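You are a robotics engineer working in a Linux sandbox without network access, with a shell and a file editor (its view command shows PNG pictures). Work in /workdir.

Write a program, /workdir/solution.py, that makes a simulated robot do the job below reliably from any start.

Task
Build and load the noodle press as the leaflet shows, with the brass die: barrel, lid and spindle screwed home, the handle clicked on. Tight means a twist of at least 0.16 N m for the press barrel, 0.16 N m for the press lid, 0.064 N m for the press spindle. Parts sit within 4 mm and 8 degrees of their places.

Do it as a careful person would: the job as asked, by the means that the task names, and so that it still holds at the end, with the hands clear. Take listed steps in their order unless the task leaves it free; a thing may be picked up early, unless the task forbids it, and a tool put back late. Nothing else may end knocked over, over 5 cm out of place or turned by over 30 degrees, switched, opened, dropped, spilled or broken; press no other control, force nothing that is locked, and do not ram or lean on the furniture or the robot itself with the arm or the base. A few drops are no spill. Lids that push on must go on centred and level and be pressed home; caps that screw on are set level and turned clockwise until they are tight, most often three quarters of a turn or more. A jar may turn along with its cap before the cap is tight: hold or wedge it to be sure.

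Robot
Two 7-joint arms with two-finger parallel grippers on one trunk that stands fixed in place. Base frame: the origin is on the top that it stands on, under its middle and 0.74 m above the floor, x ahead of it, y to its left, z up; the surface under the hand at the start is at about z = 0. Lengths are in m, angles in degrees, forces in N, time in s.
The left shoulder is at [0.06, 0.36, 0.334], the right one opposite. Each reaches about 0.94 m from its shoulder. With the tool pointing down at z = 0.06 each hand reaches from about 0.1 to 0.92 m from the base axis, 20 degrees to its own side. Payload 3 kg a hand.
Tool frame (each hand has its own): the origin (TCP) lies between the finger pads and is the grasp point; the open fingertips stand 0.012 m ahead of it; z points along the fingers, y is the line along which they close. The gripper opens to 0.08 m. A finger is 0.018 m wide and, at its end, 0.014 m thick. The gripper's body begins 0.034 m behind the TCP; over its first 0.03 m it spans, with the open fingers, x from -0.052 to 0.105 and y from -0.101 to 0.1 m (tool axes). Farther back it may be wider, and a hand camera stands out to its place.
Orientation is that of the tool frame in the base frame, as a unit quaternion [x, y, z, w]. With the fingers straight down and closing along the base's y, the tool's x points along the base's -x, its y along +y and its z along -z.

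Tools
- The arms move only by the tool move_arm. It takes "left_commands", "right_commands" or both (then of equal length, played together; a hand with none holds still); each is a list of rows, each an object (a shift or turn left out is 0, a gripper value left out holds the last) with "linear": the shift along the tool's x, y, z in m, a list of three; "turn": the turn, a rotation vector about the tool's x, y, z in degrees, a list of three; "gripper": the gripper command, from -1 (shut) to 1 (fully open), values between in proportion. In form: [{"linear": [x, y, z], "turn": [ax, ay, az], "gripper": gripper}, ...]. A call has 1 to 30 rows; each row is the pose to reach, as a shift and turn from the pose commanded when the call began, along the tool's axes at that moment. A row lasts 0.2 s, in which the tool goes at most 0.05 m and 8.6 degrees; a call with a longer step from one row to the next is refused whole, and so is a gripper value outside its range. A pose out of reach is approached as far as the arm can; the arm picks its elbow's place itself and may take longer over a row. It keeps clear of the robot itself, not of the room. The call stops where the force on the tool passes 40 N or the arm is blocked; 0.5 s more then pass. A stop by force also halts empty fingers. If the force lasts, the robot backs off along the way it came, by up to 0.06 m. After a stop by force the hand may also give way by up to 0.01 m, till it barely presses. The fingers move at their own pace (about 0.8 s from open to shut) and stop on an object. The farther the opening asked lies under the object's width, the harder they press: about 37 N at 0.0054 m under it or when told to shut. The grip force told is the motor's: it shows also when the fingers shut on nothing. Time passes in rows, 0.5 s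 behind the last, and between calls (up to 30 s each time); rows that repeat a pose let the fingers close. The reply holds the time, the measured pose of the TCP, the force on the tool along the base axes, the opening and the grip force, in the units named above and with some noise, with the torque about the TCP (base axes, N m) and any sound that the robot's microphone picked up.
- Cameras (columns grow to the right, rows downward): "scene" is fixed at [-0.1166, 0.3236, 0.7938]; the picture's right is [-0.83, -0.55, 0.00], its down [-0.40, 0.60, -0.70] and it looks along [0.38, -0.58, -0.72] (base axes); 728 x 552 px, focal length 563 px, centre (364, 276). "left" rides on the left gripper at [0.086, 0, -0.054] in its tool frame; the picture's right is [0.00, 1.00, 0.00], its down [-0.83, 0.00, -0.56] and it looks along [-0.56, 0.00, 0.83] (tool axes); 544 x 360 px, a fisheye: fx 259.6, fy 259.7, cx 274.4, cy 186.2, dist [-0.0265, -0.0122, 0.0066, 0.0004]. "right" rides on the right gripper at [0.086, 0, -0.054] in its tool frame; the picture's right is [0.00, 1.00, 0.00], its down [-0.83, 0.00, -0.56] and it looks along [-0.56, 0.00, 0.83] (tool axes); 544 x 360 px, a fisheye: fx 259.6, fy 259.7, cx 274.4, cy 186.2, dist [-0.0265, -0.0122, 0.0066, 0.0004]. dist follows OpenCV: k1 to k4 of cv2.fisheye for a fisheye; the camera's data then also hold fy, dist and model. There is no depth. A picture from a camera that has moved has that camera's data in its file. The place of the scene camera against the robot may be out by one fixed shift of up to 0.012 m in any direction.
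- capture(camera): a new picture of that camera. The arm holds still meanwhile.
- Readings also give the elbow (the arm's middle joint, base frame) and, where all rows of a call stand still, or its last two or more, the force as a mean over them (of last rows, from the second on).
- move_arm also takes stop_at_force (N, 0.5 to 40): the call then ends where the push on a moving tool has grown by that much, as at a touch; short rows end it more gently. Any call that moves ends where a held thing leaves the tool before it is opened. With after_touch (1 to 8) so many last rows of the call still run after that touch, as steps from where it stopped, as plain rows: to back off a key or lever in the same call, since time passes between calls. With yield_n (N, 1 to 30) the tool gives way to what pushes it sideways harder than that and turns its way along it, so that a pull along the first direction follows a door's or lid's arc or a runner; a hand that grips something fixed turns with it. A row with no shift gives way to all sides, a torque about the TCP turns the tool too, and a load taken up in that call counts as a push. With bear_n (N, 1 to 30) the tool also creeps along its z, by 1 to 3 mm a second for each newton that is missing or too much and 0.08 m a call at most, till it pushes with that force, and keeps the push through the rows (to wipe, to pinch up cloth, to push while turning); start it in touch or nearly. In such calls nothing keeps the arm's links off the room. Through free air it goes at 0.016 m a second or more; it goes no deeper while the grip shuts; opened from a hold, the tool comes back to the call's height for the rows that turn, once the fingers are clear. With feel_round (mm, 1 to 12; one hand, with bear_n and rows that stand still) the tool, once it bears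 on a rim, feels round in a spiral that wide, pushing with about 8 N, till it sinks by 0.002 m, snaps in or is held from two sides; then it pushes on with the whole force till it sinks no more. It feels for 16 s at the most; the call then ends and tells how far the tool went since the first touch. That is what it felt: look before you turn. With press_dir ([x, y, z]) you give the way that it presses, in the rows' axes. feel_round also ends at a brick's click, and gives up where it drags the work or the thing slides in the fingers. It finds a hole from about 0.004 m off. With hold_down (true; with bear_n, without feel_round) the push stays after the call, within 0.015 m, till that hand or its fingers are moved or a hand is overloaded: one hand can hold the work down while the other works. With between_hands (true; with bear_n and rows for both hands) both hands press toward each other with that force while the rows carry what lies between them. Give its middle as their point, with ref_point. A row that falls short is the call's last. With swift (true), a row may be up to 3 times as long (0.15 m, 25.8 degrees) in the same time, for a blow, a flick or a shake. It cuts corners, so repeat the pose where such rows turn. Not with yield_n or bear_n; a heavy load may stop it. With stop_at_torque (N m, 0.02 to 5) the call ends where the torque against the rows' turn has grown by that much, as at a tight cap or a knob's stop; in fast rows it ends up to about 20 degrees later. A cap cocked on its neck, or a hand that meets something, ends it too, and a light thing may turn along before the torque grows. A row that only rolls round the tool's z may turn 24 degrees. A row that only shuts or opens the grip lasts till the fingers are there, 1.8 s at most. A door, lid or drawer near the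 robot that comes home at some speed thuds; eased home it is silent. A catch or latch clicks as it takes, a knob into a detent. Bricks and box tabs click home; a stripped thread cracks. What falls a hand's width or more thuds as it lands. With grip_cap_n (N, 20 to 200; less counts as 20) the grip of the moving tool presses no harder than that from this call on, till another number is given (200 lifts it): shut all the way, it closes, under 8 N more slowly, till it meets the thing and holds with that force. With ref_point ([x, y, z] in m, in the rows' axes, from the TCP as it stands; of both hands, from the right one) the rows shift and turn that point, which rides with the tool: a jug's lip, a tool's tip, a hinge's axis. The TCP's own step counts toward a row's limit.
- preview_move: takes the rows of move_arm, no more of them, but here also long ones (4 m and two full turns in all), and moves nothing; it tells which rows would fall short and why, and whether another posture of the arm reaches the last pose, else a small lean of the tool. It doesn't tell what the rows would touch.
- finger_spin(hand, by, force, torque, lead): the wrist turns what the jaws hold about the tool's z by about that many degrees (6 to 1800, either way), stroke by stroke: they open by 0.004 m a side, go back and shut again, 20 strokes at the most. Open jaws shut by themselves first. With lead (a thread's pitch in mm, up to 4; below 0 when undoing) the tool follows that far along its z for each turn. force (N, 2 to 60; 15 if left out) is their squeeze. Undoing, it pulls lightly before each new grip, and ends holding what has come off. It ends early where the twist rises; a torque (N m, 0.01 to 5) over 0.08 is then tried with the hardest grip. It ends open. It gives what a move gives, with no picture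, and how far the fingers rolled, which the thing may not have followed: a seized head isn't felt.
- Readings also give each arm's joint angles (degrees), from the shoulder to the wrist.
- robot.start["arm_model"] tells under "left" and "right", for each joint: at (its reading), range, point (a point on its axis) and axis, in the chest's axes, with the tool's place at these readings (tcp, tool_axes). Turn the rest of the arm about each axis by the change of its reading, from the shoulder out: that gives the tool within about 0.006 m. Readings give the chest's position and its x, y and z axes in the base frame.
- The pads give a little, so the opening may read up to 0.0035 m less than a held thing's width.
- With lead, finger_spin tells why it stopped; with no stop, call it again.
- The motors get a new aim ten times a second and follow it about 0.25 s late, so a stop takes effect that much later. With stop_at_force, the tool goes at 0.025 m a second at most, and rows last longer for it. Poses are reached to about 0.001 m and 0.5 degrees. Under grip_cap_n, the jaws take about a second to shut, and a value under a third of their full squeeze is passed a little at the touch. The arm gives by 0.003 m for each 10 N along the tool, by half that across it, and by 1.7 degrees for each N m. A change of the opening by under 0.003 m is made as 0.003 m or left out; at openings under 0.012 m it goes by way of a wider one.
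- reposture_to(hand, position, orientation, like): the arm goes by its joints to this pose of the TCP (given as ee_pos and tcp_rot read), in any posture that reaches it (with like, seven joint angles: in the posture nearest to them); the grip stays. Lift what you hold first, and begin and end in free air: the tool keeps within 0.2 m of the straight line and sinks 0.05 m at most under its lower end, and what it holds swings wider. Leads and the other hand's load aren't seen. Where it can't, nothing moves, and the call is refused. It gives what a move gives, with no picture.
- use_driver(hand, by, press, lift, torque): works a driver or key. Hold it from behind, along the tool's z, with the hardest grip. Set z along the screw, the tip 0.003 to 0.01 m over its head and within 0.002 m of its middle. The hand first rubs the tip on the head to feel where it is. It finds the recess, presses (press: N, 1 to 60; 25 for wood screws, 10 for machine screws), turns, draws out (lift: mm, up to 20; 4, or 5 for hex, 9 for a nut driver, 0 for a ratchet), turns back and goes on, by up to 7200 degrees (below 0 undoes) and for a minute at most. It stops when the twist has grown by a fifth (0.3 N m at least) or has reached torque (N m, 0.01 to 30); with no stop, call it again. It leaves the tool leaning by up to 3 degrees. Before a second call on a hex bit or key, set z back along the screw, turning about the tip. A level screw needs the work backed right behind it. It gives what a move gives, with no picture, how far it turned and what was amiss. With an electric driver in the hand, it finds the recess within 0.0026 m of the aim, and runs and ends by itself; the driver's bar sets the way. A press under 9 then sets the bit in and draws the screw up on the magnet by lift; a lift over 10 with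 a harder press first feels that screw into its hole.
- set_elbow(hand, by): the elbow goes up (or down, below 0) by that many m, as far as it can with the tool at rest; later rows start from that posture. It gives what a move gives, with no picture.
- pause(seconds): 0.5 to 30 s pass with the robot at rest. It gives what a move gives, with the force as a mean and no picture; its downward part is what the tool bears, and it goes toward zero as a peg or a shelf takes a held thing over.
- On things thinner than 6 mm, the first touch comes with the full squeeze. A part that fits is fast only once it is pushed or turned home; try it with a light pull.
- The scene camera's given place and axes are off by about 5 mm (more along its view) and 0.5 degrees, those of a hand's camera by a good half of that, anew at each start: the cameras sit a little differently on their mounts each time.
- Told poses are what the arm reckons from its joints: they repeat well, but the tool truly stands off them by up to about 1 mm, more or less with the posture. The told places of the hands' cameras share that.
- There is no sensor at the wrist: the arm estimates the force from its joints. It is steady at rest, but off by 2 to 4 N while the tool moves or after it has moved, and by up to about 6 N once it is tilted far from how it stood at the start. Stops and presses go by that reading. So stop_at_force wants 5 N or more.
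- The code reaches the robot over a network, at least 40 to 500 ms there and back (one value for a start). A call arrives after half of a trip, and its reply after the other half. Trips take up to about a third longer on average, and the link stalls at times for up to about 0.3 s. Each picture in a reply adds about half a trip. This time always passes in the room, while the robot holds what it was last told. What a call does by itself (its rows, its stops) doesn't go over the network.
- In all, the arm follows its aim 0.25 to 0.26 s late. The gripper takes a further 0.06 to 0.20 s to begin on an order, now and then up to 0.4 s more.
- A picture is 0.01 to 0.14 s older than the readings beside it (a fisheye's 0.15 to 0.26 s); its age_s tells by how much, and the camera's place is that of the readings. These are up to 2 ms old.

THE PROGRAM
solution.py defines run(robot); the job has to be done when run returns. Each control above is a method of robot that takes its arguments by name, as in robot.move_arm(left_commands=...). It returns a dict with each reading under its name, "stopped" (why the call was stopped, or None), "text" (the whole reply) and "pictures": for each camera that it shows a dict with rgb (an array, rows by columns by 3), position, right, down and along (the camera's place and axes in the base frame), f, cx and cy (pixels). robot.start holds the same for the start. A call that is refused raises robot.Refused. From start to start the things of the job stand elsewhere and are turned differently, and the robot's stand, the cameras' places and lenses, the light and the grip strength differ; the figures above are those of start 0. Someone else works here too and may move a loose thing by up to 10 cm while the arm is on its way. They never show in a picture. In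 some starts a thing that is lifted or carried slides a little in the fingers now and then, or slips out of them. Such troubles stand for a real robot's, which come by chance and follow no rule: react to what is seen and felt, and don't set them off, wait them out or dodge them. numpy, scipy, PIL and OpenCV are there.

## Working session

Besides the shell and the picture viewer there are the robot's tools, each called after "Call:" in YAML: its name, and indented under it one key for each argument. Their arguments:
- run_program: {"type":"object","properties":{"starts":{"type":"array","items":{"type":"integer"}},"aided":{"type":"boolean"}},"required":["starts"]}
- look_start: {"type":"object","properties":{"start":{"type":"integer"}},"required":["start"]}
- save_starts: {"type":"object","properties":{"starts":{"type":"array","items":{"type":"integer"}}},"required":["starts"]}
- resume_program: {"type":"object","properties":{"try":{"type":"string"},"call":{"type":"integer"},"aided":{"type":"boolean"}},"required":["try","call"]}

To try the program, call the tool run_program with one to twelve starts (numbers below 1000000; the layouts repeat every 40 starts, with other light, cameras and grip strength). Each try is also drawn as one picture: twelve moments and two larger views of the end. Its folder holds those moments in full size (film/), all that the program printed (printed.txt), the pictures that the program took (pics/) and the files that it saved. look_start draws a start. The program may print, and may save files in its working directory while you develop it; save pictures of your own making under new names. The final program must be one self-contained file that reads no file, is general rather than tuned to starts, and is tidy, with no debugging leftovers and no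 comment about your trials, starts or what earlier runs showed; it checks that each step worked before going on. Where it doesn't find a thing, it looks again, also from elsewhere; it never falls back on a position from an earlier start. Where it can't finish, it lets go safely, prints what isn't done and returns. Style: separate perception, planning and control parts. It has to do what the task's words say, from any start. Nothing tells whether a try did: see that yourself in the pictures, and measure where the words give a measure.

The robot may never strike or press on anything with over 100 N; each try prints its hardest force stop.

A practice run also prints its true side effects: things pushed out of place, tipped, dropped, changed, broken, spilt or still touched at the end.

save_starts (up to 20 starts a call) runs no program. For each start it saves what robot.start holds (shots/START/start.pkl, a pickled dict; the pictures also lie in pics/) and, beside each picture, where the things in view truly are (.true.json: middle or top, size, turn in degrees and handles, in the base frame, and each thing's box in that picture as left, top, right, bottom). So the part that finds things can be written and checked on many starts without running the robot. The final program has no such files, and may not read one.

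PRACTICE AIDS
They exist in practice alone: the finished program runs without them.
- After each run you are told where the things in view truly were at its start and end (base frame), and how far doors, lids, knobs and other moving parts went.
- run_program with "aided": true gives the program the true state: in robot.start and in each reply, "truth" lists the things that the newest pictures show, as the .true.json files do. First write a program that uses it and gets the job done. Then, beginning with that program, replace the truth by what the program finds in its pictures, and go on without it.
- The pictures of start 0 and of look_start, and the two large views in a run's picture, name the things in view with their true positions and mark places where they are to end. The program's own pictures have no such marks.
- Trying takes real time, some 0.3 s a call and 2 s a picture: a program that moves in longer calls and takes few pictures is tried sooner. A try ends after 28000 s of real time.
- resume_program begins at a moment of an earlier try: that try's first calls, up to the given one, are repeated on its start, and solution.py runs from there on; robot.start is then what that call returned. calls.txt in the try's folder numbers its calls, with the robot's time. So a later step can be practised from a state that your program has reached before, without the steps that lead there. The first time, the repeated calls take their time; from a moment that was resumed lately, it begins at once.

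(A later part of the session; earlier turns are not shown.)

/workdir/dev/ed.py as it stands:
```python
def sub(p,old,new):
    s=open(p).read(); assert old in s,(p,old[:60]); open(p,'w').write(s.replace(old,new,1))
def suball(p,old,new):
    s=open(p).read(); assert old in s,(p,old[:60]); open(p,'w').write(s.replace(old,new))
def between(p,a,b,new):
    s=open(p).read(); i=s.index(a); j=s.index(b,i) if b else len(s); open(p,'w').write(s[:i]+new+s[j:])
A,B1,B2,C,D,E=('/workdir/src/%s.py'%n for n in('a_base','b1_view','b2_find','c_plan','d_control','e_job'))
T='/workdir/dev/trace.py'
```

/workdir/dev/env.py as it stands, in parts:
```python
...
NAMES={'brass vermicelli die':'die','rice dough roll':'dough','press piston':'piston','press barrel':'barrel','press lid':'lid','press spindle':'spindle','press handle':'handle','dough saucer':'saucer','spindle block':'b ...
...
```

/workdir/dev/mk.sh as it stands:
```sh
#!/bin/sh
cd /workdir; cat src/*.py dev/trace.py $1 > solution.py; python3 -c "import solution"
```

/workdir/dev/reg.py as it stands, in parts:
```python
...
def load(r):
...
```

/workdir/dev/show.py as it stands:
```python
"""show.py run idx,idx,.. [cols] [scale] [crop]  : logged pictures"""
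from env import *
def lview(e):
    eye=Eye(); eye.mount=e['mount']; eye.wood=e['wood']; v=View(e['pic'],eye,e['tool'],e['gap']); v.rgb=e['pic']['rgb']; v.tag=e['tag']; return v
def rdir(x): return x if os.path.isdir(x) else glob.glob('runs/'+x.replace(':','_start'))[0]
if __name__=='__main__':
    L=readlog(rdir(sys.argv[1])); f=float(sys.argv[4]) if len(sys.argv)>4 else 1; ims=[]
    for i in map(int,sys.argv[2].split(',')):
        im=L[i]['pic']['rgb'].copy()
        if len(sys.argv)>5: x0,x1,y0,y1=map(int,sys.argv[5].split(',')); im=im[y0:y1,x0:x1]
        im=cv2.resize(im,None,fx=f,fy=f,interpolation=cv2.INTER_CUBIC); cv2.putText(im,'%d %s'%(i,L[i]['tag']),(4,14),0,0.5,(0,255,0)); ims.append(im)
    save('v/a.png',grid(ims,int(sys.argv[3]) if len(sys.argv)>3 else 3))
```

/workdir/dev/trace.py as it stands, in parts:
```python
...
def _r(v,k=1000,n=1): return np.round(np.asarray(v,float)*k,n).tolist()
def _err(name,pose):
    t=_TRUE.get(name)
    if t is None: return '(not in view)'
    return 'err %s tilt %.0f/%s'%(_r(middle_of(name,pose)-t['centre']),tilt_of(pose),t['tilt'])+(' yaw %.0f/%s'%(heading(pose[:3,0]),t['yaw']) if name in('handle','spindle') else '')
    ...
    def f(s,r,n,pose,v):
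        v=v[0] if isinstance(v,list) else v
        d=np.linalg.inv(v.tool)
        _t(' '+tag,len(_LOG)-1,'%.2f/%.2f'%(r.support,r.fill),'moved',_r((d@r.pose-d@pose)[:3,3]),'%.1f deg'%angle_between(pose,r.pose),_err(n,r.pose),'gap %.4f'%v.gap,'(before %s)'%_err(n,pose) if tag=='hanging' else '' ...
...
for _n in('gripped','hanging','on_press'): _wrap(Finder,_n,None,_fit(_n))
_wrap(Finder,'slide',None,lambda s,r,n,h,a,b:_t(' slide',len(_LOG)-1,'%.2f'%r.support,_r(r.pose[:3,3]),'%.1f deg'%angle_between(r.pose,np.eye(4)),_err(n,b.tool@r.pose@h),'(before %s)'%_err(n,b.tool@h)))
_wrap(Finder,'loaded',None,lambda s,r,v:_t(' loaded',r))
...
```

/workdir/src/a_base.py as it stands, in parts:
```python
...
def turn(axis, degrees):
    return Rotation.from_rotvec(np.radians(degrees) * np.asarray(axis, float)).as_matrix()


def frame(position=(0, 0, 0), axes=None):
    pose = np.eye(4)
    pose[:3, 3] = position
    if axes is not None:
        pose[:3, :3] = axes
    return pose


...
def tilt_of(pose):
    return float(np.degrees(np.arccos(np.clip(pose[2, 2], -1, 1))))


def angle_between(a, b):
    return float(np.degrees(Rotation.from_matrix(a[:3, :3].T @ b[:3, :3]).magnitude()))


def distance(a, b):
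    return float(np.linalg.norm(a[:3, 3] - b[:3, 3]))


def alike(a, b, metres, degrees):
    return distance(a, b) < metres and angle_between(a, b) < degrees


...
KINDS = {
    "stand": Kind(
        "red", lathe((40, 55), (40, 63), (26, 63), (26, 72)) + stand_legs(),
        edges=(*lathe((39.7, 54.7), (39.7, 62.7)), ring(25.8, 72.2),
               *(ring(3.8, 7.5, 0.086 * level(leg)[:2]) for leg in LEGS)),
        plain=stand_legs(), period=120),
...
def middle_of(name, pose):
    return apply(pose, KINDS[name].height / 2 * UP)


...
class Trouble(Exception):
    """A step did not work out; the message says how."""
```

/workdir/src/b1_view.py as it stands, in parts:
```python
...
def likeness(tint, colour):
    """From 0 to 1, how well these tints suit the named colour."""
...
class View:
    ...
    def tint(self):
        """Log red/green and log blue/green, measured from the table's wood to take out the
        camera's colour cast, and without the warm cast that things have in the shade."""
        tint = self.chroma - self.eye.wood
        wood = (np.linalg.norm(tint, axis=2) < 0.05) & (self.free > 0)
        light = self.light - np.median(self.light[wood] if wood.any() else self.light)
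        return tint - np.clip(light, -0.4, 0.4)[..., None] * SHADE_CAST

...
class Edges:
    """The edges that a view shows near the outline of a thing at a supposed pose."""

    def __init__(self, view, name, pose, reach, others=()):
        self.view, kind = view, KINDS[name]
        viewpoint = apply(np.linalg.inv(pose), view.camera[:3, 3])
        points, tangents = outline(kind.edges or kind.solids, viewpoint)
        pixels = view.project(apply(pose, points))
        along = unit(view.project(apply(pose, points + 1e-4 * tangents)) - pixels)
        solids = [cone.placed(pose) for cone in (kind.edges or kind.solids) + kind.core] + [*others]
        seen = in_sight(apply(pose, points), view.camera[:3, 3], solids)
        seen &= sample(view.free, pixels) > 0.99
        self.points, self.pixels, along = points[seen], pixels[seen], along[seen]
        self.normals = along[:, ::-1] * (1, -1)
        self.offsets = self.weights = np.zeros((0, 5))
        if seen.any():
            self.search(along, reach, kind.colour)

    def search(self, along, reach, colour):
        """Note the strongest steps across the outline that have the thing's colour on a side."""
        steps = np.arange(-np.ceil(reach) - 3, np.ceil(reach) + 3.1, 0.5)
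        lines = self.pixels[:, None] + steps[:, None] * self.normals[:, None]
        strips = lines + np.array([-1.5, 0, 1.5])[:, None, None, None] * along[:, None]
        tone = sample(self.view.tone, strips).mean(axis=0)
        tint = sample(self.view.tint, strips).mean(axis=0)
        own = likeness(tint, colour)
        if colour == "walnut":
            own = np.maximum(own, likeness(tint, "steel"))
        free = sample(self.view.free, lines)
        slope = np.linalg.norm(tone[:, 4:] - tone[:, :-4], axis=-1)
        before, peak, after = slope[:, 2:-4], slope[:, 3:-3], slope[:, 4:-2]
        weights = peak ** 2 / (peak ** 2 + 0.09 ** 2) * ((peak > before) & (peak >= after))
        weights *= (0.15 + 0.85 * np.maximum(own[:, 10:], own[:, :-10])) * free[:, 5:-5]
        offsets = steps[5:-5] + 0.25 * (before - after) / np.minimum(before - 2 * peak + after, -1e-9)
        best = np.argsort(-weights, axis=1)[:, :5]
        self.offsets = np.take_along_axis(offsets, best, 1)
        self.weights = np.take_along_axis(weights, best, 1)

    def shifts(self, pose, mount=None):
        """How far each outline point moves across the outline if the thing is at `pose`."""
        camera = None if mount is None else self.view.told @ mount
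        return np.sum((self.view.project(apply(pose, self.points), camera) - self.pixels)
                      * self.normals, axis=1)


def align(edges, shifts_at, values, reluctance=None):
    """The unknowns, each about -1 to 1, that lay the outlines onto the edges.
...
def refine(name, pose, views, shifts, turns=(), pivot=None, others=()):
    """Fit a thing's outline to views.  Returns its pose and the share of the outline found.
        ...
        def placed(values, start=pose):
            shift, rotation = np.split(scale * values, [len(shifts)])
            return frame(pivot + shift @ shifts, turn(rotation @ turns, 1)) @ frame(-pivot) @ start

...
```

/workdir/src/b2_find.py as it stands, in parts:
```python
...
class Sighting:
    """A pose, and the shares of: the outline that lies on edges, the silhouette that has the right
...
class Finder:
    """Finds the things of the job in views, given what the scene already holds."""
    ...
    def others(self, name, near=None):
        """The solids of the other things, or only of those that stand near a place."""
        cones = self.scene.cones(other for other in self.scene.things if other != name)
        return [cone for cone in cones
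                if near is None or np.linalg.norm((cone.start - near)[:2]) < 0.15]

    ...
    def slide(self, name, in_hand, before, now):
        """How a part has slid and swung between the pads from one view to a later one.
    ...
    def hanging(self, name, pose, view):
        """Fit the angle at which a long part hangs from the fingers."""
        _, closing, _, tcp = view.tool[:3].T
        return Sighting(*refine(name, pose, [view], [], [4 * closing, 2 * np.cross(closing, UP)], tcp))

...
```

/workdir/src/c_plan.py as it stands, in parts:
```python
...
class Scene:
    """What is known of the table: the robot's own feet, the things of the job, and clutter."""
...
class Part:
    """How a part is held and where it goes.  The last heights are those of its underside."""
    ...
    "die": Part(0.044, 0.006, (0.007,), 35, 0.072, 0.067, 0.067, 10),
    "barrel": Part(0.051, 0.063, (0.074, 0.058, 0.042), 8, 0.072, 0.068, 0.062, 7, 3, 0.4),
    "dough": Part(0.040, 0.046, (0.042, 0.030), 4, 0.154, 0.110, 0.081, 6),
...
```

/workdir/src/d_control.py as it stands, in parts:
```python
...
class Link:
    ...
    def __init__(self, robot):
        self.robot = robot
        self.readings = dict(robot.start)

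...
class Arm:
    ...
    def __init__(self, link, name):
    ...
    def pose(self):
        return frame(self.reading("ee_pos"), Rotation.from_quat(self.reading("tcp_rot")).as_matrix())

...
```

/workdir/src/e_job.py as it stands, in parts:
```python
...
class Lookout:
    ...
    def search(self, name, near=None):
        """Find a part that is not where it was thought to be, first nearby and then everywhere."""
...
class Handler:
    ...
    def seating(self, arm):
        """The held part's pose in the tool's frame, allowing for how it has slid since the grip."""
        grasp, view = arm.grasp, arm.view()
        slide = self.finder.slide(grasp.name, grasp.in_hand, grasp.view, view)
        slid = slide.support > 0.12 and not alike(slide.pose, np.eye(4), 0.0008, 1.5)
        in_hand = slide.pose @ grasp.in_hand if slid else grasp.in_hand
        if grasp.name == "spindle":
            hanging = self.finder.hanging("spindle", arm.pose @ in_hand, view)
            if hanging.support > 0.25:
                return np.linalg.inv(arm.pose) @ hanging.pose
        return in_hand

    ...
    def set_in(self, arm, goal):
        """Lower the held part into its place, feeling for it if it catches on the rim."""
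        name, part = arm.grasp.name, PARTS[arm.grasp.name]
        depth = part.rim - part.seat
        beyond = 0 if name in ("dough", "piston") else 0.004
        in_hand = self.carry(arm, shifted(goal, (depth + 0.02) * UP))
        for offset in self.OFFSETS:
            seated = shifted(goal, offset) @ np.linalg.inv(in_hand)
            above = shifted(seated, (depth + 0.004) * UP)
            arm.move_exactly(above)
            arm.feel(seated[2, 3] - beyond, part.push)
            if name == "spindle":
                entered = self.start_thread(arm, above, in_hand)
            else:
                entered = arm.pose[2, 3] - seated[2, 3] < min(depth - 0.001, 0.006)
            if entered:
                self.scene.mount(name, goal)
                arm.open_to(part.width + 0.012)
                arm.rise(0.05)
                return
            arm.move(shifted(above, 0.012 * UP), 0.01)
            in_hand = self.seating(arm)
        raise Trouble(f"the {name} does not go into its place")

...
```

View /workdir/v/a.png

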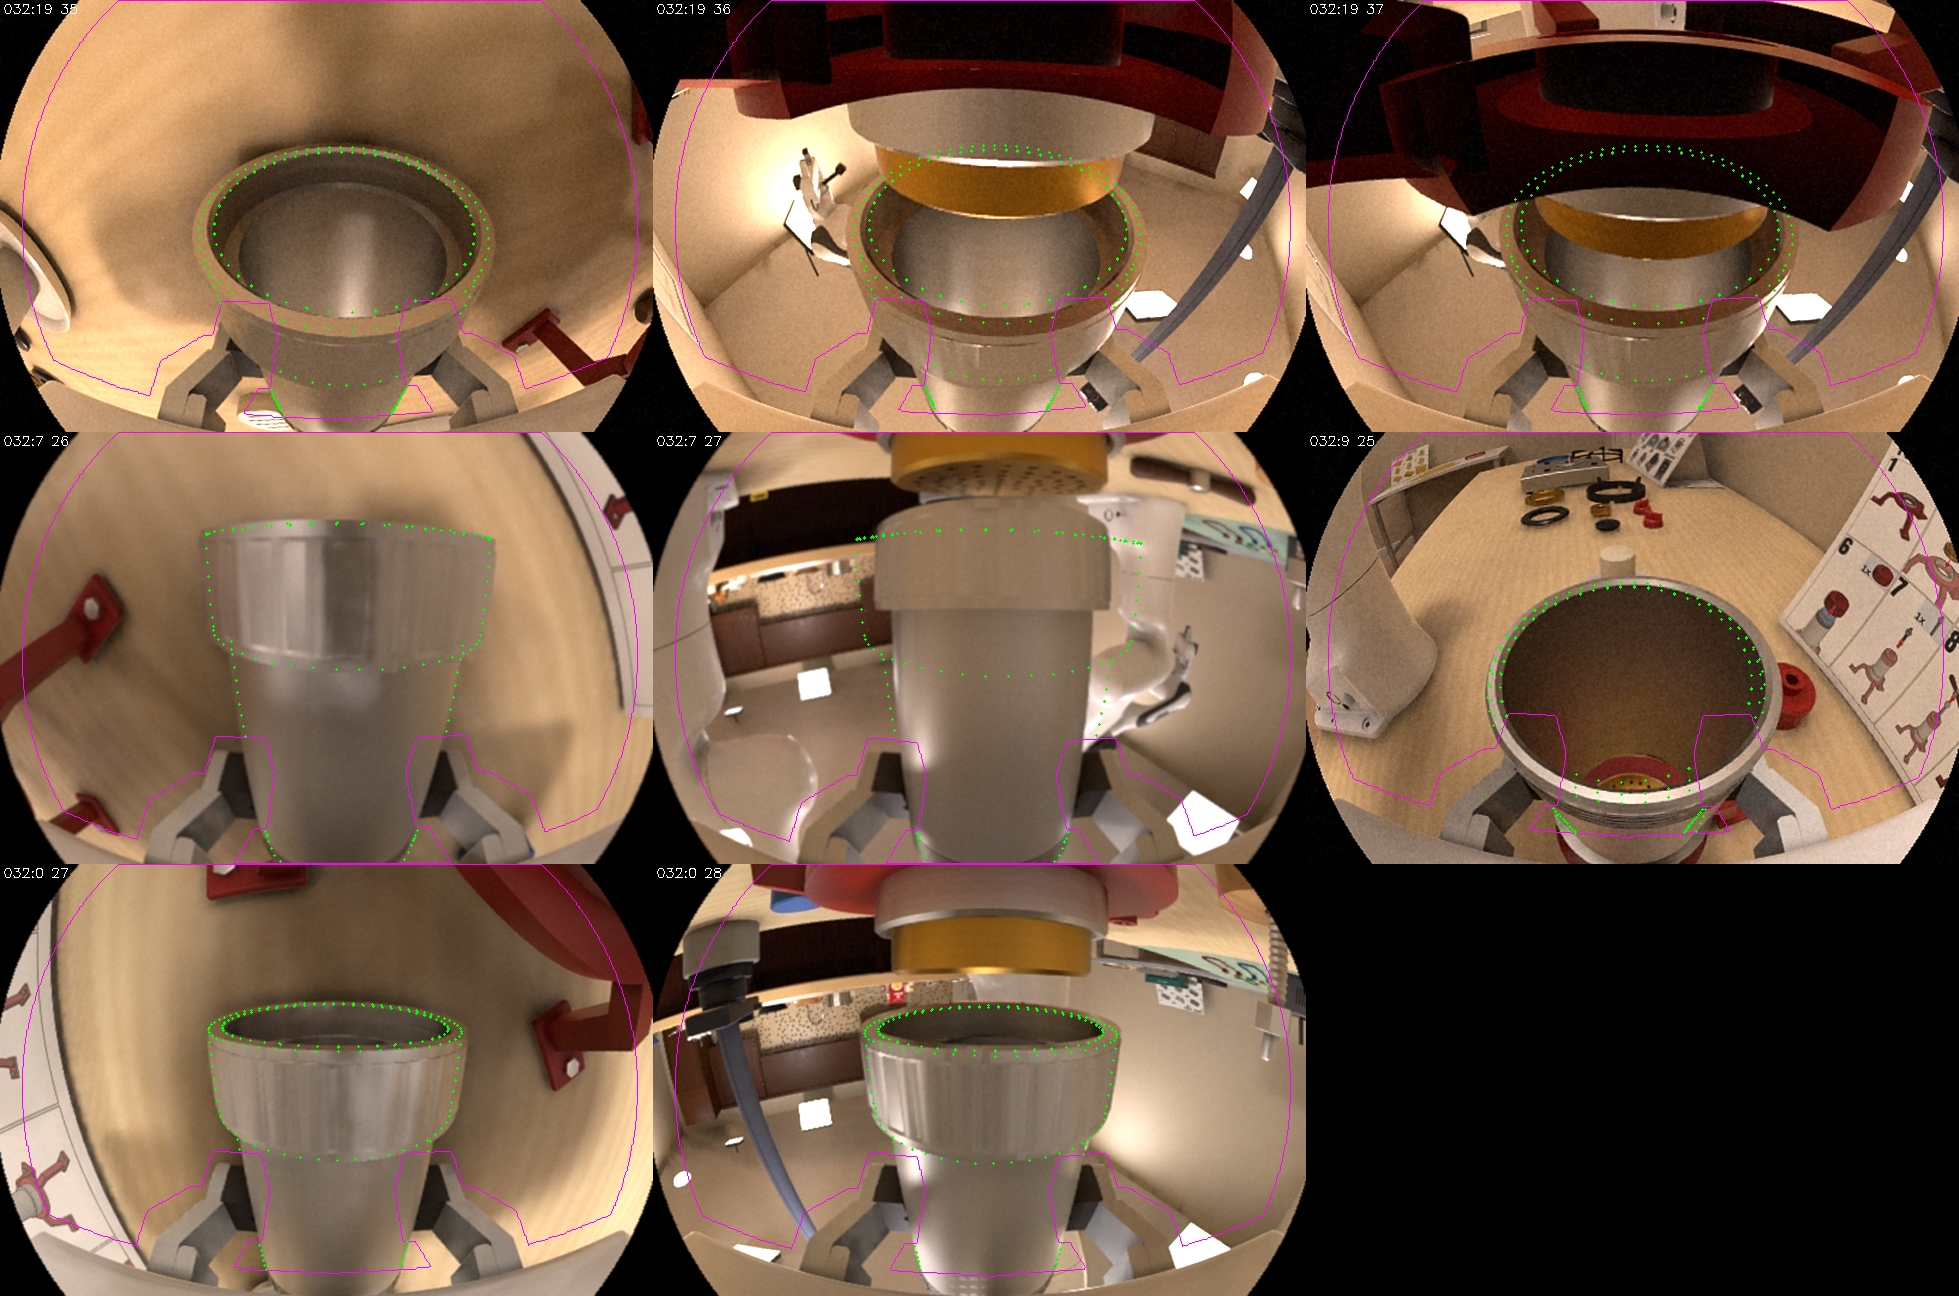

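```bash
cd /workdir && cat > dev/q16.py <<'EOF'
"""collect (before, now) pairs from logs into a small pickle"""
from show import *
P=[]
for r in sorted(glob.glob('runs/0[3-9]*')+glob.glob('runs/029*')):
    if not os.path.exists(r+'/log.pkl') or '030_start0' in r: continue
    try: L=pickle.load(open(r+'/log.pkl','rb'))
    except Exception: continue
    b=None
    for i,e in enumerate(L):
        t=e['tag'].split()
        if t[0]=='close_on': b=e
        if t[0]=='seating' and b is not None: P.append((r[5:],i,t[1],b,e))
pickle.dump(P,open('/tmp/pairs.pkl','wb')); print(len(P),[p[2] for p in P].count('barrel'))
EOF
python3 dev/q16.py; cat > dev/q17.py <<'EOF'
from show import *
def dec(e):
    e=dict(e); e['pic']=dict(e['pic'],rgb=cv2.imdecode(e['png'],1)); return lview(e)
for r,i,n,b,e in pickle.load(open('/tmp/pairs.pkl','rb')):
    if n not in sys.argv[1]: continue
    sc=Scene([np.array([.06,.36,.334]),np.array([.06,-.36,.334])]); sc.things=e['things']; sc.press=e['mounted']; F=Finder(sc)
    B,N=dec(b),dec(e); h=e['in_hand']; t=[t for t in e['truth'] or [] if NAMES.get(t['name'])==n]
    def er(p): return '%s t%.0f'%(((middle_of(n,p)-t[0]['centre'])*1000).round(0),tilt_of(p)) if t else ''
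    s=F.slide(n,h,B,N); out='%s %d %s true t%s none %s | diff %.2f %s |'%(r,i,n,t[0]['tilt'] if t else '?',er(N.tool@h),s.support,er(N.tool@s.pose@h))
    fits=[]
    for a in (-24,-12,0,12,24):
        p,sup=refine(n,N.tool@frame(axes=turn(Y,a))@h,[N],[.007*N.tool[:3,0],.007*N.tool[:3,2]],[7*N.tool[:3,1]],N.tool[:3,3],F.others(n,N.tool[:3,3])); fits.append((sup,a,p))
    sup,a,p=max(fits,key=lambda f:f[0]); print(out,' '.join('%.2f'%f[0] for f in fits),er(p))
EOF
python3 dev/q17.py barrel
```

```text
64 10
030_start1 24 barrel true t0 none [-0. -1. -2.] t0 | diff 0.53 [-0. -1. -2.] t0 | 0.32 0.48 0.63 0.56 0.46 [ 0. -1. -3.] t3
030_start19 26 barrel true t1 none [-0. -0.  1.] t0 | diff 0.24 [-0. -0.  1.] t0 | 0.33 0.30 0.39 0.20 0.23 [ 3. -2. -0.] t1
030_start3 25 barrel true t93 none [ 3. -3.  0.] t93 | diff 0.41 [ 3. -3.  1.] t93 | 0.27 0.29 0.34 0.30 0.31 [ 0. -0. -0.] t94
030_start3 30 barrel true t0 none [ 1.  1. -1.] t0 | diff 0.40 [ 1.  1. -1.] t0 | 0.18 0.32 0.45 0.44 0.20 [-2. -1. -1.] t3
032_start0 28 barrel true t0 none [ 0. -0.  1.] t0 | diff 0.32 [ 1. -0.  2.] t0 | 0.26 0.36 0.40 0.33 0.18 [ 2.  0. -0.] t0
032_start19 36 barrel true t0 none [ 0. -0.  1.] t0 | diff 0.19 [-0. -0.  3.] t0 | 0.17 0.21 0.35 0.14 0.13 [ 1. -1. -1.] t2
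032_start19 37 barrel true t0 none [-0. -0.  1.] t0 | diff 0.16 [-1.  1. 12.] t5 | 0.35 0.43 0.39 0.18 0.20 [-6.  3.  8.] t17
032_start19 38 barrel true t0 none [ 1. -1. -5.] t5 | diff 0.10 [ 0. -0. -1.] t1 | 0.24 0.34 0.33 0.14 0.12 [-5.  3.  5.] t18
032_start7 27 barrel true t12 none [5. 3. 1.] t0 | diff 0.11 [2. 1. 1.] t9 | 0.30 0.35 0.33 0.17 0.15 [-2. -1.  1.] t13
032_start9 25 barrel true t1 none [-0.  0. -4.] t1 | diff 0.66 [-0.  0. -4.] t1 | 0.35 0.41 0.49 0.46 0.45 [-0. -1. -3.] t1
```

```bash
cd /workdir && cat > /tmp/e.py <<'EOF'
exec(open('/workdir/dev/ed.py').read())
between(B2,'    def slide(self','    def hanging(','''    def slide(self, name, in_hand, before, now):
        """A part's pose in the tool's frame in a later view; it may have slid and swung between
        the pads since the view `before`, which shows it at `in_hand`."""
        def moved(values):
            return frame((0.01 * values[0], 0, 0.01 * values[1]), turn(Y, 14 * values[2])) @ in_hand

        later, back = copy(before), before.tool @ np.linalg.inv(now.tool)
        later.tone, later.tint = now.tone, now.tint
        others = self.others(name, before.tool[:3, 3]) + [
            cone.placed(back) for cone in self.others(name, now.tool[:3, 3])]
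        earlier, edges = (Edges(view, name, before.tool @ in_hand, reach, others)
                          for view, reach in ((before, 2.5), (later, 40)))
        edges.offsets -= earlier.offsets[:, :1]
        edges.weights *= np.sqrt(earlier.weights[:, :1])
        fits = [align([edges], lambda values: edges.shifts(before.tool @ moved(values)), np.zeros(3),
                      reluctance) for reluctance in (None, 0.15)]
        print('   ',[(np.round(v,2),round(s,2)) for v,s in fits])
        values, support = fits[fits[1][1] > 1.3 * fits[0][1]]
        return Sighting(moved(values), support)

''')
EOF
python3 /tmp/e.py; sed -i 's/er(N.tool@s.pose@h)/er(N.tool@s.pose)/' dev/q17.py; python3 dev/q17.py barrel
```

```text
    [(array([-0.  , -0.  , -0.01]), 0.52), (array([-0.  , -0.  , -0.01]), 0.52)]
030_start1 24 barrel true t0 none [-0. -1. -2.] t0 | diff 0.52 [-0. -1. -2.] t0 | 0.32 0.48 0.63 0.56 0.46 [ 0. -1. -3.] t3
    [(array([-0.  , -0.01, -0.01]), 0.23), (array([-0.  , -0.01, -0.01]), 0.23)]
030_start19 26 barrel true t1 none [-0. -0.  1.] t0 | diff 0.23 [-0. -0.  1.] t0 | 0.33 0.30 0.39 0.20 0.23 [ 3. -2. -0.] t1
    [(array([ 0.  , -0.01, -0.01]), 0.41), (array([ 0.  , -0.01, -0.01]), 0.41)]
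030_start3 25 barrel true t93 none [ 3. -3.  0.] t93 | diff 0.41 [ 3. -3.  1.] t93 | 0.27 0.29 0.34 0.30 0.31 [ 0. -0. -0.] t94
    [(array([-0., -0., -0.]), 0.4), (array([-0., -0., -0.]), 0.4)]
030_start3 30 barrel true t0 none [ 1.  1. -1.] t0 | diff 0.40 [ 1.  1. -1.] t0 | 0.18 0.32 0.45 0.44 0.20 [-2. -1. -1.] t3
    [(array([-0.  , -0.02, -0.02]), 0.3), (array([-0.  , -0.02, -0.02]), 0.3)]
032_start0 28 barrel true t0 none [ 0. -0.  1.] t0 | diff 0.30 [ 1. -0.  2.] t0 | 0.26 0.36 0.40 0.33 0.18 [ 2.  0. -0.] t0
    [(array([-0.02,  0.02,  0.01]), 0.16), (array([-0.09,  0.02,  0.01]), 0.15)]
032_start19 36 barrel true t0 none [ 0. -0.  1.] t0 | diff 0.16 [-0. -0.  1.] t0 | 0.17 0.21 0.35 0.14 0.13 [ 1. -1. -1.] t2
    [(array([-0.05,  0.01, -0.01]), 0.2), (array([-0.05,  0.01, -0.01]), 0.2)]
032_start19 37 barrel true t0 none [-0. -0.  1.] t0 | diff 0.20 [-0. -0.  2.] t0 | 0.35 0.43 0.39 0.18 0.20 [-6.  3.  8.] t17
    [(array([-0.04, -0.11, -0.08]), 0.14), (array([-0.37, -0.02, -0.27]), 0.14)]
032_start19 38 barrel true t0 none [ 1. -1. -5.] t5 | diff 0.14 [ 2. -1. -5.] t4 | 0.24 0.34 0.33 0.14 0.12 [-5.  3.  5.] t18
    [(array([0.05, 0.02, 0.01]), 0.08), (array([ 0.01, -0.05, -0.64]), 0.11)]
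032_start7 27 barrel true t12 none [5. 3. 1.] t0 | diff 0.11 [2. 1. 1.] t9 | 0.30 0.35 0.33 0.17 0.15 [-2. -1.  1.] t13
    [(array([-0.01,  0.01, -0.  ]), 0.65), (array([-0.01,  0.01, -0.  ]), 0.65)]
032_start9 25 barrel true t1 none [-0.  0. -4.] t1 | diff 0.65 [-0.  0. -4.] t1 | 0.35 0.41 0.49 0.46 0.45 [-0. -1. -3.] t1
```

```bash
cd /workdir && cp src/b1_view.py /tmp/b1.bak && sed -i 's/weights \*= (0.15 + 0.85 \* np.maximum/weights *= (FLOOR + (1-FLOOR) * np.maximum/' src/b1_view.py && for f in 0.5 1.0; do echo FLOOR $f; sed -i "1a FLOOR=$f" src/b1_view.py; python3 dev/q17.py barrel | cut -c1-170; sed -i '2d' src/b1_view.py; done; cp /tmp/b1.bak src/b1_view.py
```

```text
FLOOR 0.5
    [(array([-0.  ,  0.01,  0.  ]), 0.57), (array([-0.  ,  0.01,  0.  ]), 0.57)]
030_start1 24 barrel true t0 none [-0. -1. -2.] t0 | diff 0.57 [-0. -1. -2.] t0 | 0.34 0.49 0.63 0.57 0.42 [ 0. -1. -3.] t3
    [(array([ 0.  , -0.01, -0.01]), 0.38), (array([ 0.  , -0.01, -0.01]), 0.38)]
030_start19 26 barrel true t1 none [-0. -0.  1.] t0 | diff 0.38 [-0. -0.  1.] t0 | 0.35 0.30 0.50 0.27 0.22 [ 3. -2. -0.] t1
    [(array([ 0.  , -0.01, -0.01]), 0.46), (array([ 0.  , -0.01, -0.01]), 0.46)]
030_start3 25 barrel true t93 none [ 3. -3.  0.] t93 | diff 0.46 [ 3. -3.  1.] t93 | 0.27 0.29 0.37 0.31 0.27 [ 0. -0. -0.] t94
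    [(array([-0.,  0., -0.]), 0.48), (array([-0.,  0., -0.]), 0.48)]
030_start3 30 barrel true t0 none [ 1.  1. -1.] t0 | diff 0.48 [ 1.  1. -1.] t0 | 0.18 0.32 0.46 0.46 0.23 [-3. -1. -2.] t5
    [(array([-0.  , -0.02, -0.01]), 0.42), (array([-0.  , -0.02, -0.01]), 0.42)]
032_start0 28 barrel true t0 none [ 0. -0.  1.] t0 | diff 0.42 [ 1. -0.  2.] t0 | 0.29 0.39 0.51 0.39 0.21 [ 2.  0. -0.] t1
    [(array([-0.  ,  0.02,  0.02]), 0.22), (array([-0.01,  0.01,  0.05]), 0.2)]
032_start19 36 barrel true t0 none [ 0. -0.  1.] t0 | diff 0.22 [-0. -0.  1.] t0 | 0.25 0.27 0.43 0.17 0.19 [ 1. -1. -1.] t2
    [(array([-0.04,  0.  , -0.01]), 0.23), (array([-0.04,  0.  , -0.01]), 0.23)]
032_start19 37 barrel true t0 none [-0. -0.  1.] t0 | diff 0.23 [-0. -0.  1.] t0 | 0.36 0.43 0.47 0.23 0.22 [ 1. -1. -1.] t1
    [(array([-0.05, -0.11, -0.08]), 0.17), (array([-0.41, -0.01, -0.29]), 0.19)]
032_start19 38 barrel true t0 none [ 1. -1. -5.] t5 | diff 0.17 [ 2. -1. -5.] t4 | 0.31 0.30 0.43 0.18 0.14 [ 1. -1. -0.] t1
    [(array([0.07, 0.01, 0.02]), 0.08), (array([ 0.01, -0.05, -0.64]), 0.13)]
032_start7 27 barrel true t12 none [5. 3. 1.] t0 | diff 0.13 [2. 1. 1.] t9 | 0.31 0.37 0.35 0.19 0.16 [-2. -1.  1.] t13
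    [(array([-0.01,  0.01, -0.01]), 0.7), (array([-0.01,  0.01, -0.01]), 0.7)]
032_start9 25 barrel true t1 none [-0.  0. -4.] t1 | diff 0.70 [-0.  0. -4.] t1 | 0.37 0.38 0.50 0.47 0.43 [-0. -1. -3.] t1
FLOOR 1.0
    [(array([-0.  ,  0.01,  0.  ]), 0.62), (array([-0.  ,  0.01, -0.  ]), 0.62)]
030_start1 24 barrel true t0 none [-0. -1. -2.] t0 | diff 0.62 [-0. -1. -2.] t0 | 0.38 0.51 0.64 0.57 0.42 [ 0. -1. -3.] t3
    [(array([-0.  , -0.01, -0.01]), 0.69), (array([-0.  , -0.01, -0.01]), 0.69)]
030_start19 26 barrel true t1 none [-0. -0.  1.] t0 | diff 0.69 [-0. -0.  1.] t0 | 0.39 0.45 0.65 0.36 0.27 [ 3. -2. -0.] t1
    [(array([ 0.  , -0.01, -0.01]), 0.57), (array([ 0.  , -0.01, -0.01]), 0.57)]
030_start3 25 barrel true t93 none [ 3. -3.  0.] t93 | diff 0.57 [ 3. -3.  1.] t93 | 0.28 0.33 0.42 0.40 0.32 [ 0. -0. -0.] t94
    [(array([-0.  ,  0.01, -0.  ]), 0.57), (array([-0.  ,  0.01, -0.  ]), 0.57)]
030_start3 30 barrel true t0 none [ 1.  1. -1.] t0 | diff 0.57 [ 1.  1. -1.] t0 | 0.18 0.31 0.45 0.48 0.32 [-3. -1. -2.] t5
    [(array([-0.  , -0.02, -0.02]), 0.66), (array([-0.  , -0.02, -0.02]), 0.66)]
032_start0 28 barrel true t0 none [ 0. -0.  1.] t0 | diff 0.66 [ 1. -0.  2.] t0 | 0.33 0.39 0.66 0.48 0.25 [ 2.  0. -0.] t1
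    [(array([-0.  ,  0.02,  0.02]), 0.37), (array([-0.  , -0.  ,  0.07]), 0.35)]
032_start19 36 barrel true t0 none [ 0. -0.  1.] t0 | diff 0.37 [-0. -0.  1.] t0 | 0.33 0.39 0.54 0.38 0.22 [ 1. -1. -1.] t2
    [(array([-0.01, -0.  ,  0.  ]), 0.31), (array([-0.  , -0.01,  0.01]), 0.31)]
032_start19 37 barrel true t0 none [-0. -0.  1.] t0 | diff 0.31 [-0. -0.  1.] t0 | 0.35 0.46 0.59 0.26 0.19 [ 1. -1. -1.] t1
    [(array([-0.02, -0.12, -0.07]), 0.22), (array([-0.41, -0.01, -0.29]), 0.32)]
032_start19 38 barrel true t0 none [ 1. -1. -5.] t5 | diff 0.32 [ 0. -0. -1.] t1 | 0.39 0.40 0.55 0.24 0.24 [ 2. -2.  0.] t1
    [(array([ 0.07, -0.01,  0.01]), 0.09), (array([ 0.02, -0.04, -0.63]), 0.15)]
032_start7 27 barrel true t12 none [5. 3. 1.] t0 | diff 0.15 [2. 1. 1.] t9 | 0.31 0.38 0.39 0.25 0.21 [ 2.  1. -3.] t8
    [(array([-0.01,  0.  , -0.01]), 0.74), (array([-0.01,  0.  , -0.01]), 0.74)]
032_start9 25 barrel true t1 none [-0.  0. -4.] t1 | diff 0.74 [-0.  0. -4.] t1 | 0.42 0.45 0.51 0.49 0.46 [-0. -1. -3.] t1
```

```bash
cd /workdir && cat > /tmp/e.py <<'EOF'
exec(open('/workdir/dev/ed.py').read())
sub(B1,"    def __init__(self, view, name, pose, reach, others=()):","    def __init__(self, view, name, pose, reach, others=(), by_colour=True):")
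sub(B1,"self.search(along, reach, kind.colour)","self.search(along, reach, kind.colour if by_colour else None)")
sub(B1,'''        """Note the strongest steps across the outline that have the thing's colour on a side."""''','''        """Note the strongest steps across the outline that have the colour, if any, on a side."""''')
sub(B1,"        own = likeness(tint, colour)\n","        own = likeness(tint, colour) if colour else np.ones(tint.shape[:-1])\n")
sub(B2,"        print('   ',[(np.round(v,2),round(s,2)) for v,s in fits])\n","")
sub(B2,'''        earlier, edges = (Edges(view, name, before.tool @ in_hand, reach, others)
''','''        mirrors = KINDS[name].colour == "steel"
        earlier, edges = (Edges(view, name, before.tool @ in_hand, reach, others, not mirrors)
''')
sub(B2,'''        fits = [align([edges], lambda values: edges.shifts(before.tool @ moved(values)), np.zeros(3),
                      reluctance) for reluctance in (None, 0.15)]
        values, support = fits[fits[1][1] > 1.3 * fits[0][1]]
''','''        near, far = (align([edges], lambda values: edges.shifts(before.tool @ moved(values)),
                           np.zeros(3), reluctance) for reluctance in (None, 0.15))
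        values, support = far if far[1] > 1.25 * near[1] else near
''')
sub(E,'''        slid = slide.support > 0.12 and not alike(slide.pose, np.eye(4), 0.0008, 1.5)
        in_hand = slide.pose @ grasp.in_hand if slid else grasp.in_hand
''','''        if slide.support < 0.08:
            raise Trouble(f"the {grasp.name} has shifted too far in the fingers")
        in_hand = grasp.in_hand if alike(slide.pose, grasp.in_hand, 0.0008, 1.5) else slide.pose
''')
sub(C,'''"barrel": Part(0.051, 0.063, (0.074, 0.058, 0.042), 8, 0.072,''','''"barrel": Part(0.051, 0.063, (0.074, 0.058, 0.042), 8, 0.081,''')
sub(E,'''beyond = 0 if name in ("dough", "piston") else 0.004''','''beyond = 0 if name in ("dough", "piston") else 0.006''')
sub(T,"_r(r.pose[:3,3]),'%.1f deg'%angle_between(r.pose,np.eye(4)),_err(n,b.tool@r.pose@h)","_r((r.pose-h)[:3,3]),'%.1f deg'%angle_between(r.pose,h),_err(n,b.tool@r.pose)")
s=open('dev/q17.py').read(); i=s.index('    fits=[]'); open('dev/q17.py','w').write(s[:i]+"    print(out,'%.1fmm %.1fdeg'%(distance(s.pose,h)*1000,angle_between(s.pose,h)))\n")
EOF
python3 /tmp/e.py; python3 dev/q17.py die,dough,piston,lid,spindle,handle | sort -k3,3 | cut -c1-150
```

```text
030_start1 20 die true t0 none [-1.  1. -0.] t0 | diff 0.51 [-1.  2. -0.] t0 | 0.2mm 0.2deg
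030_start19 20 die true t0 none [-1.  0. -0.] t0 | diff 0.47 [-1.  0. -0.] t0 | 0.2mm 0.1deg
030_start3 20 die true t0 none [1. 1. 0.] t0 | diff 0.54 [1. 1. 0.] t0 | 0.3mm 0.1deg
030_start3 21 die true t1 none [-0.  1. -0.] t0 | diff 0.52 [ 0.  1. -0.] t0 | 0.4mm 0.0deg
032_start0 24 die true t0 none [-0.  0. -1.] t0 | diff 0.79 [-1.  1. -1.] t0 | 1.0mm 0.1deg
032_start19 28 die true t0 none [-0. -1.  0.] t0 | diff 0.52 [-0. -1. -0.] t1 | 0.2mm 0.3deg
032_start7 20 die true t0 none [-1.  0.  0.] t0 | diff 0.53 [-1.  1. -0.] t0 | 0.4mm 0.1deg
032_start9 20 die true t0 none [-2. -2.  0.] t0 | diff 0.69 [-2. -2. -1.] t0 | 1.6mm 0.0deg
030_start1 28 dough true t0 none [ 0.  1. -0.] t0 | diff 0.24 [ 0.  1. -0.] t0 | 0.5mm 0.7deg
030_start19 30 dough true t0 none [0. 1. 0.] t0 | diff 0.23 [0. 1. 0.] t0 | 0.4mm 0.2deg
030_start3 34 dough true t0 none [ 0. -0.  1.] t0 | diff 0.46 [ 0. -1.  1.] t0 | 0.1mm 0.0deg
032_start0 32 dough true t0 none [ 0. -1. -0.] t0 | diff 0.23 [ 0. -1. -0.] t0 | 0.0mm 0.1deg
032_start19 42 dough true t0 none [-0. -1. -0.] t0 | diff 0.24 [-0. -1.  0.] t0 | 0.3mm 0.0deg
032_start7 31 dough true t0 none [-1.  3.  0.] t0 | diff 0.19 [-1.  3. -0.] t0 | 0.4mm 0.0deg
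032_start9 29 dough true t0 none [-1. -1. -0.] t0 | diff 0.32 [-1. -2. -1.] t0 | 0.9mm 0.1deg
030_start1 45 handle true t0 none [-0. -2. -0.] t0 | diff 0.29 [-0. -3. -1.] t1 | 0.8mm 0.8deg
030_start3 50 handle true t0 none [ 0. -4.  0.] t0 | diff 0.47 [ 0. -3.  0.] t1 | 0.2mm 0.8deg
030_start3 51 handle true t0 none [ 0. -3.  0.] t0 | diff 0.48 [ 0. -3.  0.] t1 | 0.2mm 0.8deg
030_start3 52 handle true t0 none [-1. -3.  1.] t0 | diff 0.49 [-1. -3.  0.] t1 | 0.3mm 1.0deg
030_start3 53 handle true t0 none [ 0. -3.  1.] t0 | diff 0.47 [ 0. -3.  1.] t1 | 0.2mm 0.8deg
030_start3 54 handle true t0 none [ 0. -3. -0.] t0 | diff 0.49 [ 0. -3. -0.] t1 | 0.3mm 0.9deg
030_start3 55 handle true t0 none [-0. -4.  0.] t0 | diff 0.49 [-0. -4. -0.] t1 | 0.3mm 0.7deg
030_start3 56 handle true t0 none [-0. -3.  0.] t0 | diff 0.49 [-0. -3. -0.] t1 | 0.3mm 0.9deg
030_start3 57 handle true t0 none [-0. -3.  0.] t0 | diff 0.47 [-0. -3.  0.] t1 | 0.3mm 0.9deg
030_start3 58 handle true t0 none [-1. -4. -1.] t0 | diff 0.48 [-1. -3. -1.] t1 | 0.4mm 1.0deg
030_start3 59 handle true t0 none [-0. -3.  1.] t0 | diff 0.50 [-0. -3.  1.] t1 | 0.3mm 0.8deg
030_start3 60 handle true t0 none [ 0. -3.  0.] t0 | diff 0.48 [ 0. -3. -0.] t1 | 0.3mm 0.9deg
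030_start3 61 handle true t0 none [ 0. -4.  0.] t0 | diff 0.49 [ 0. -4.  0.] t1 | 0.3mm 0.7deg
030_start3 62 handle true t0 none [ 0. -3.  1.] t0 | diff 0.48 [ 0. -3.  1.] t1 | 0.3mm 0.8deg
032_start0 49 handle true t1 none [ 0. -0. -0.] t1 | diff 0.53 [ 0. -1. -0.] t1 | 0.4mm 0.7deg
032_start19 61 handle true t0 none [ 0. -0.  0.] t0 | diff 0.53 [ 0. -0. -0.] t1 | 0.2mm 0.9deg
032_start7 47 handle true t1 none [-0.  1. -0.] t0 | diff 0.42 [-0.  1.  0.] t0 | 0.7mm 0.8deg
032_start9 46 handle true t0 none [-0.  1. -0.] t1 | diff 0.55 [-0.  0. -0.] t1 | 0.4mm 0.4deg
030_start1 36 lid true t0 none [0. 0. 0.] t0 | diff 0.63 [0. 0. 0.] t0 | 0.3mm 0.3deg
030_start3 42 lid true t1 none [ 0. -1.  0.] t0 | diff 0.54 [0. 0. 0.] t0 | 1.1mm 0.4deg
032_start0 40 lid true t0 none [-0.  1. -0.] t0 | diff 0.70 [-0.  1. -0.] t0 | 0.1mm 0.2deg
032_start19 50 lid true t0 none [-0. -1.  1.] t0 | diff 0.64 [-0. -1.  1.] t0 | 0.2mm 0.3deg
032_start19 51 lid true t0 none [-1. -1. -0.] t0 | diff 0.65 [-1. -1. -0.] t1 | 0.1mm 0.2deg
032_start19 52 lid true t0 none [ 0. -1.  1.] t0 | diff 0.64 [ 0. -1.  1.] t1 | 0.1mm 0.2deg
032_start7 39 lid true t0 none [ 0.  0. -1.] t0 | diff 0.46 [ 0.  0. -1.] t0 | 0.4mm 0.2deg
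032_start9 37 lid true t0 none [-0.  0.  0.] t0 | diff 0.53 [ 0. -0.  0.] t0 | 0.7mm 0.4deg
030_start1 32 piston true t0 none [-0.  0. -0.] t1 | diff 0.73 [-0. -0.  0.] t0 | 0.5mm 0.3deg
030_start19 34 piston true t1 none [-1.  1.  0.] t0 | diff 0.68 [-1.  0.  0.] t1 | 0.8mm 0.5deg
030_start3 38 piston true t0 none [-0. -0. -1.] t0 | diff 0.63 [-0.  0. -0.] t0 | 0.5mm 0.5deg
032_start0 36 piston true t0 none [ 0. -0. -0.] t0 | diff 0.82 [ 0. -0. -0.] t1 | 0.3mm 0.8deg
032_start19 46 piston true t0 none [-1.  0.  0.] t0 | diff 0.63 [-1. -0.  0.] t0 | 0.6mm 0.3deg
032_start7 35 piston true t0 none [ 0.  1. -0.] t0 | diff 0.63 [ 0.  0. -0.] t1 | 0.8mm 0.7deg
032_start9 33 piston true t0 none [-0.  0.  0.] t0 | diff 0.80 [-0.  0.  0.] t1 | 0.4mm 1.0deg
030_start1 41 spindle true t0 none [-3. -0.  0.] t0 | diff 0.58 [-3. -1.  1.] t2 | 2.6mm 2.3deg
030_start3 46 spindle true t1 none [ 3. -1. -1.] t0 | diff 0.33 [ 4. -1. -1.] t1 | 0.7mm 0.2deg
032_start0 45 spindle true t1 none [-1.  1.  0.] t0 | diff 0.37 [ 1. -0. -0.] t1 | 2.4mm 0.7deg
032_start19 57 spindle true t1 none [-0.  0.  0.] t0 | diff 0.57 [-1.  0. -0.] t0 | 0.3mm 0.2deg
032_start7 43 spindle true t1 none [ 2. -0. -0.] t0 | diff 0.42 [ 2. -0. -0.] t1 | 0.7mm 0.7deg
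032_start9 42 spindle true t1 none [-0. -0. -0.] t0 | diff 0.51 [-0. -0. -0.] t0 | 0.3mm 0.4deg
```

```bash
cd /workdir && dev/mk.sh && cat > dev/sum.sh <<'EOF'
#!/bin/sh
# sum.sh 041 : troubles and oddities of all starts of a run
for d in /workdir/runs/$1_start*; do echo "== $(basename $d) $(tail -1 $d/trace.txt | cut -c1-7)"; cut -c1-${W:-150} $d/trace.txt | awk '
/FIT/{if(n>1)print "   ("name": "n" set-in tries)"; name=$3; n=0}
/ feel .* part z/{if(name!="spindle")n++}
/ orbit /{n++}
/TROUBLE|RECOVER|NONE| drag |REFUSED|table \[|False err|spin .* False|thud|crack|left the tool/{print}
/ slide /{if($4<0.15 || $8>2.5)print}
END{if(n>1)print "   ("name": "n" set-in tries)"}'; done
EOF
chmod +x dev/sum.sh
```

```text
(no output)
```

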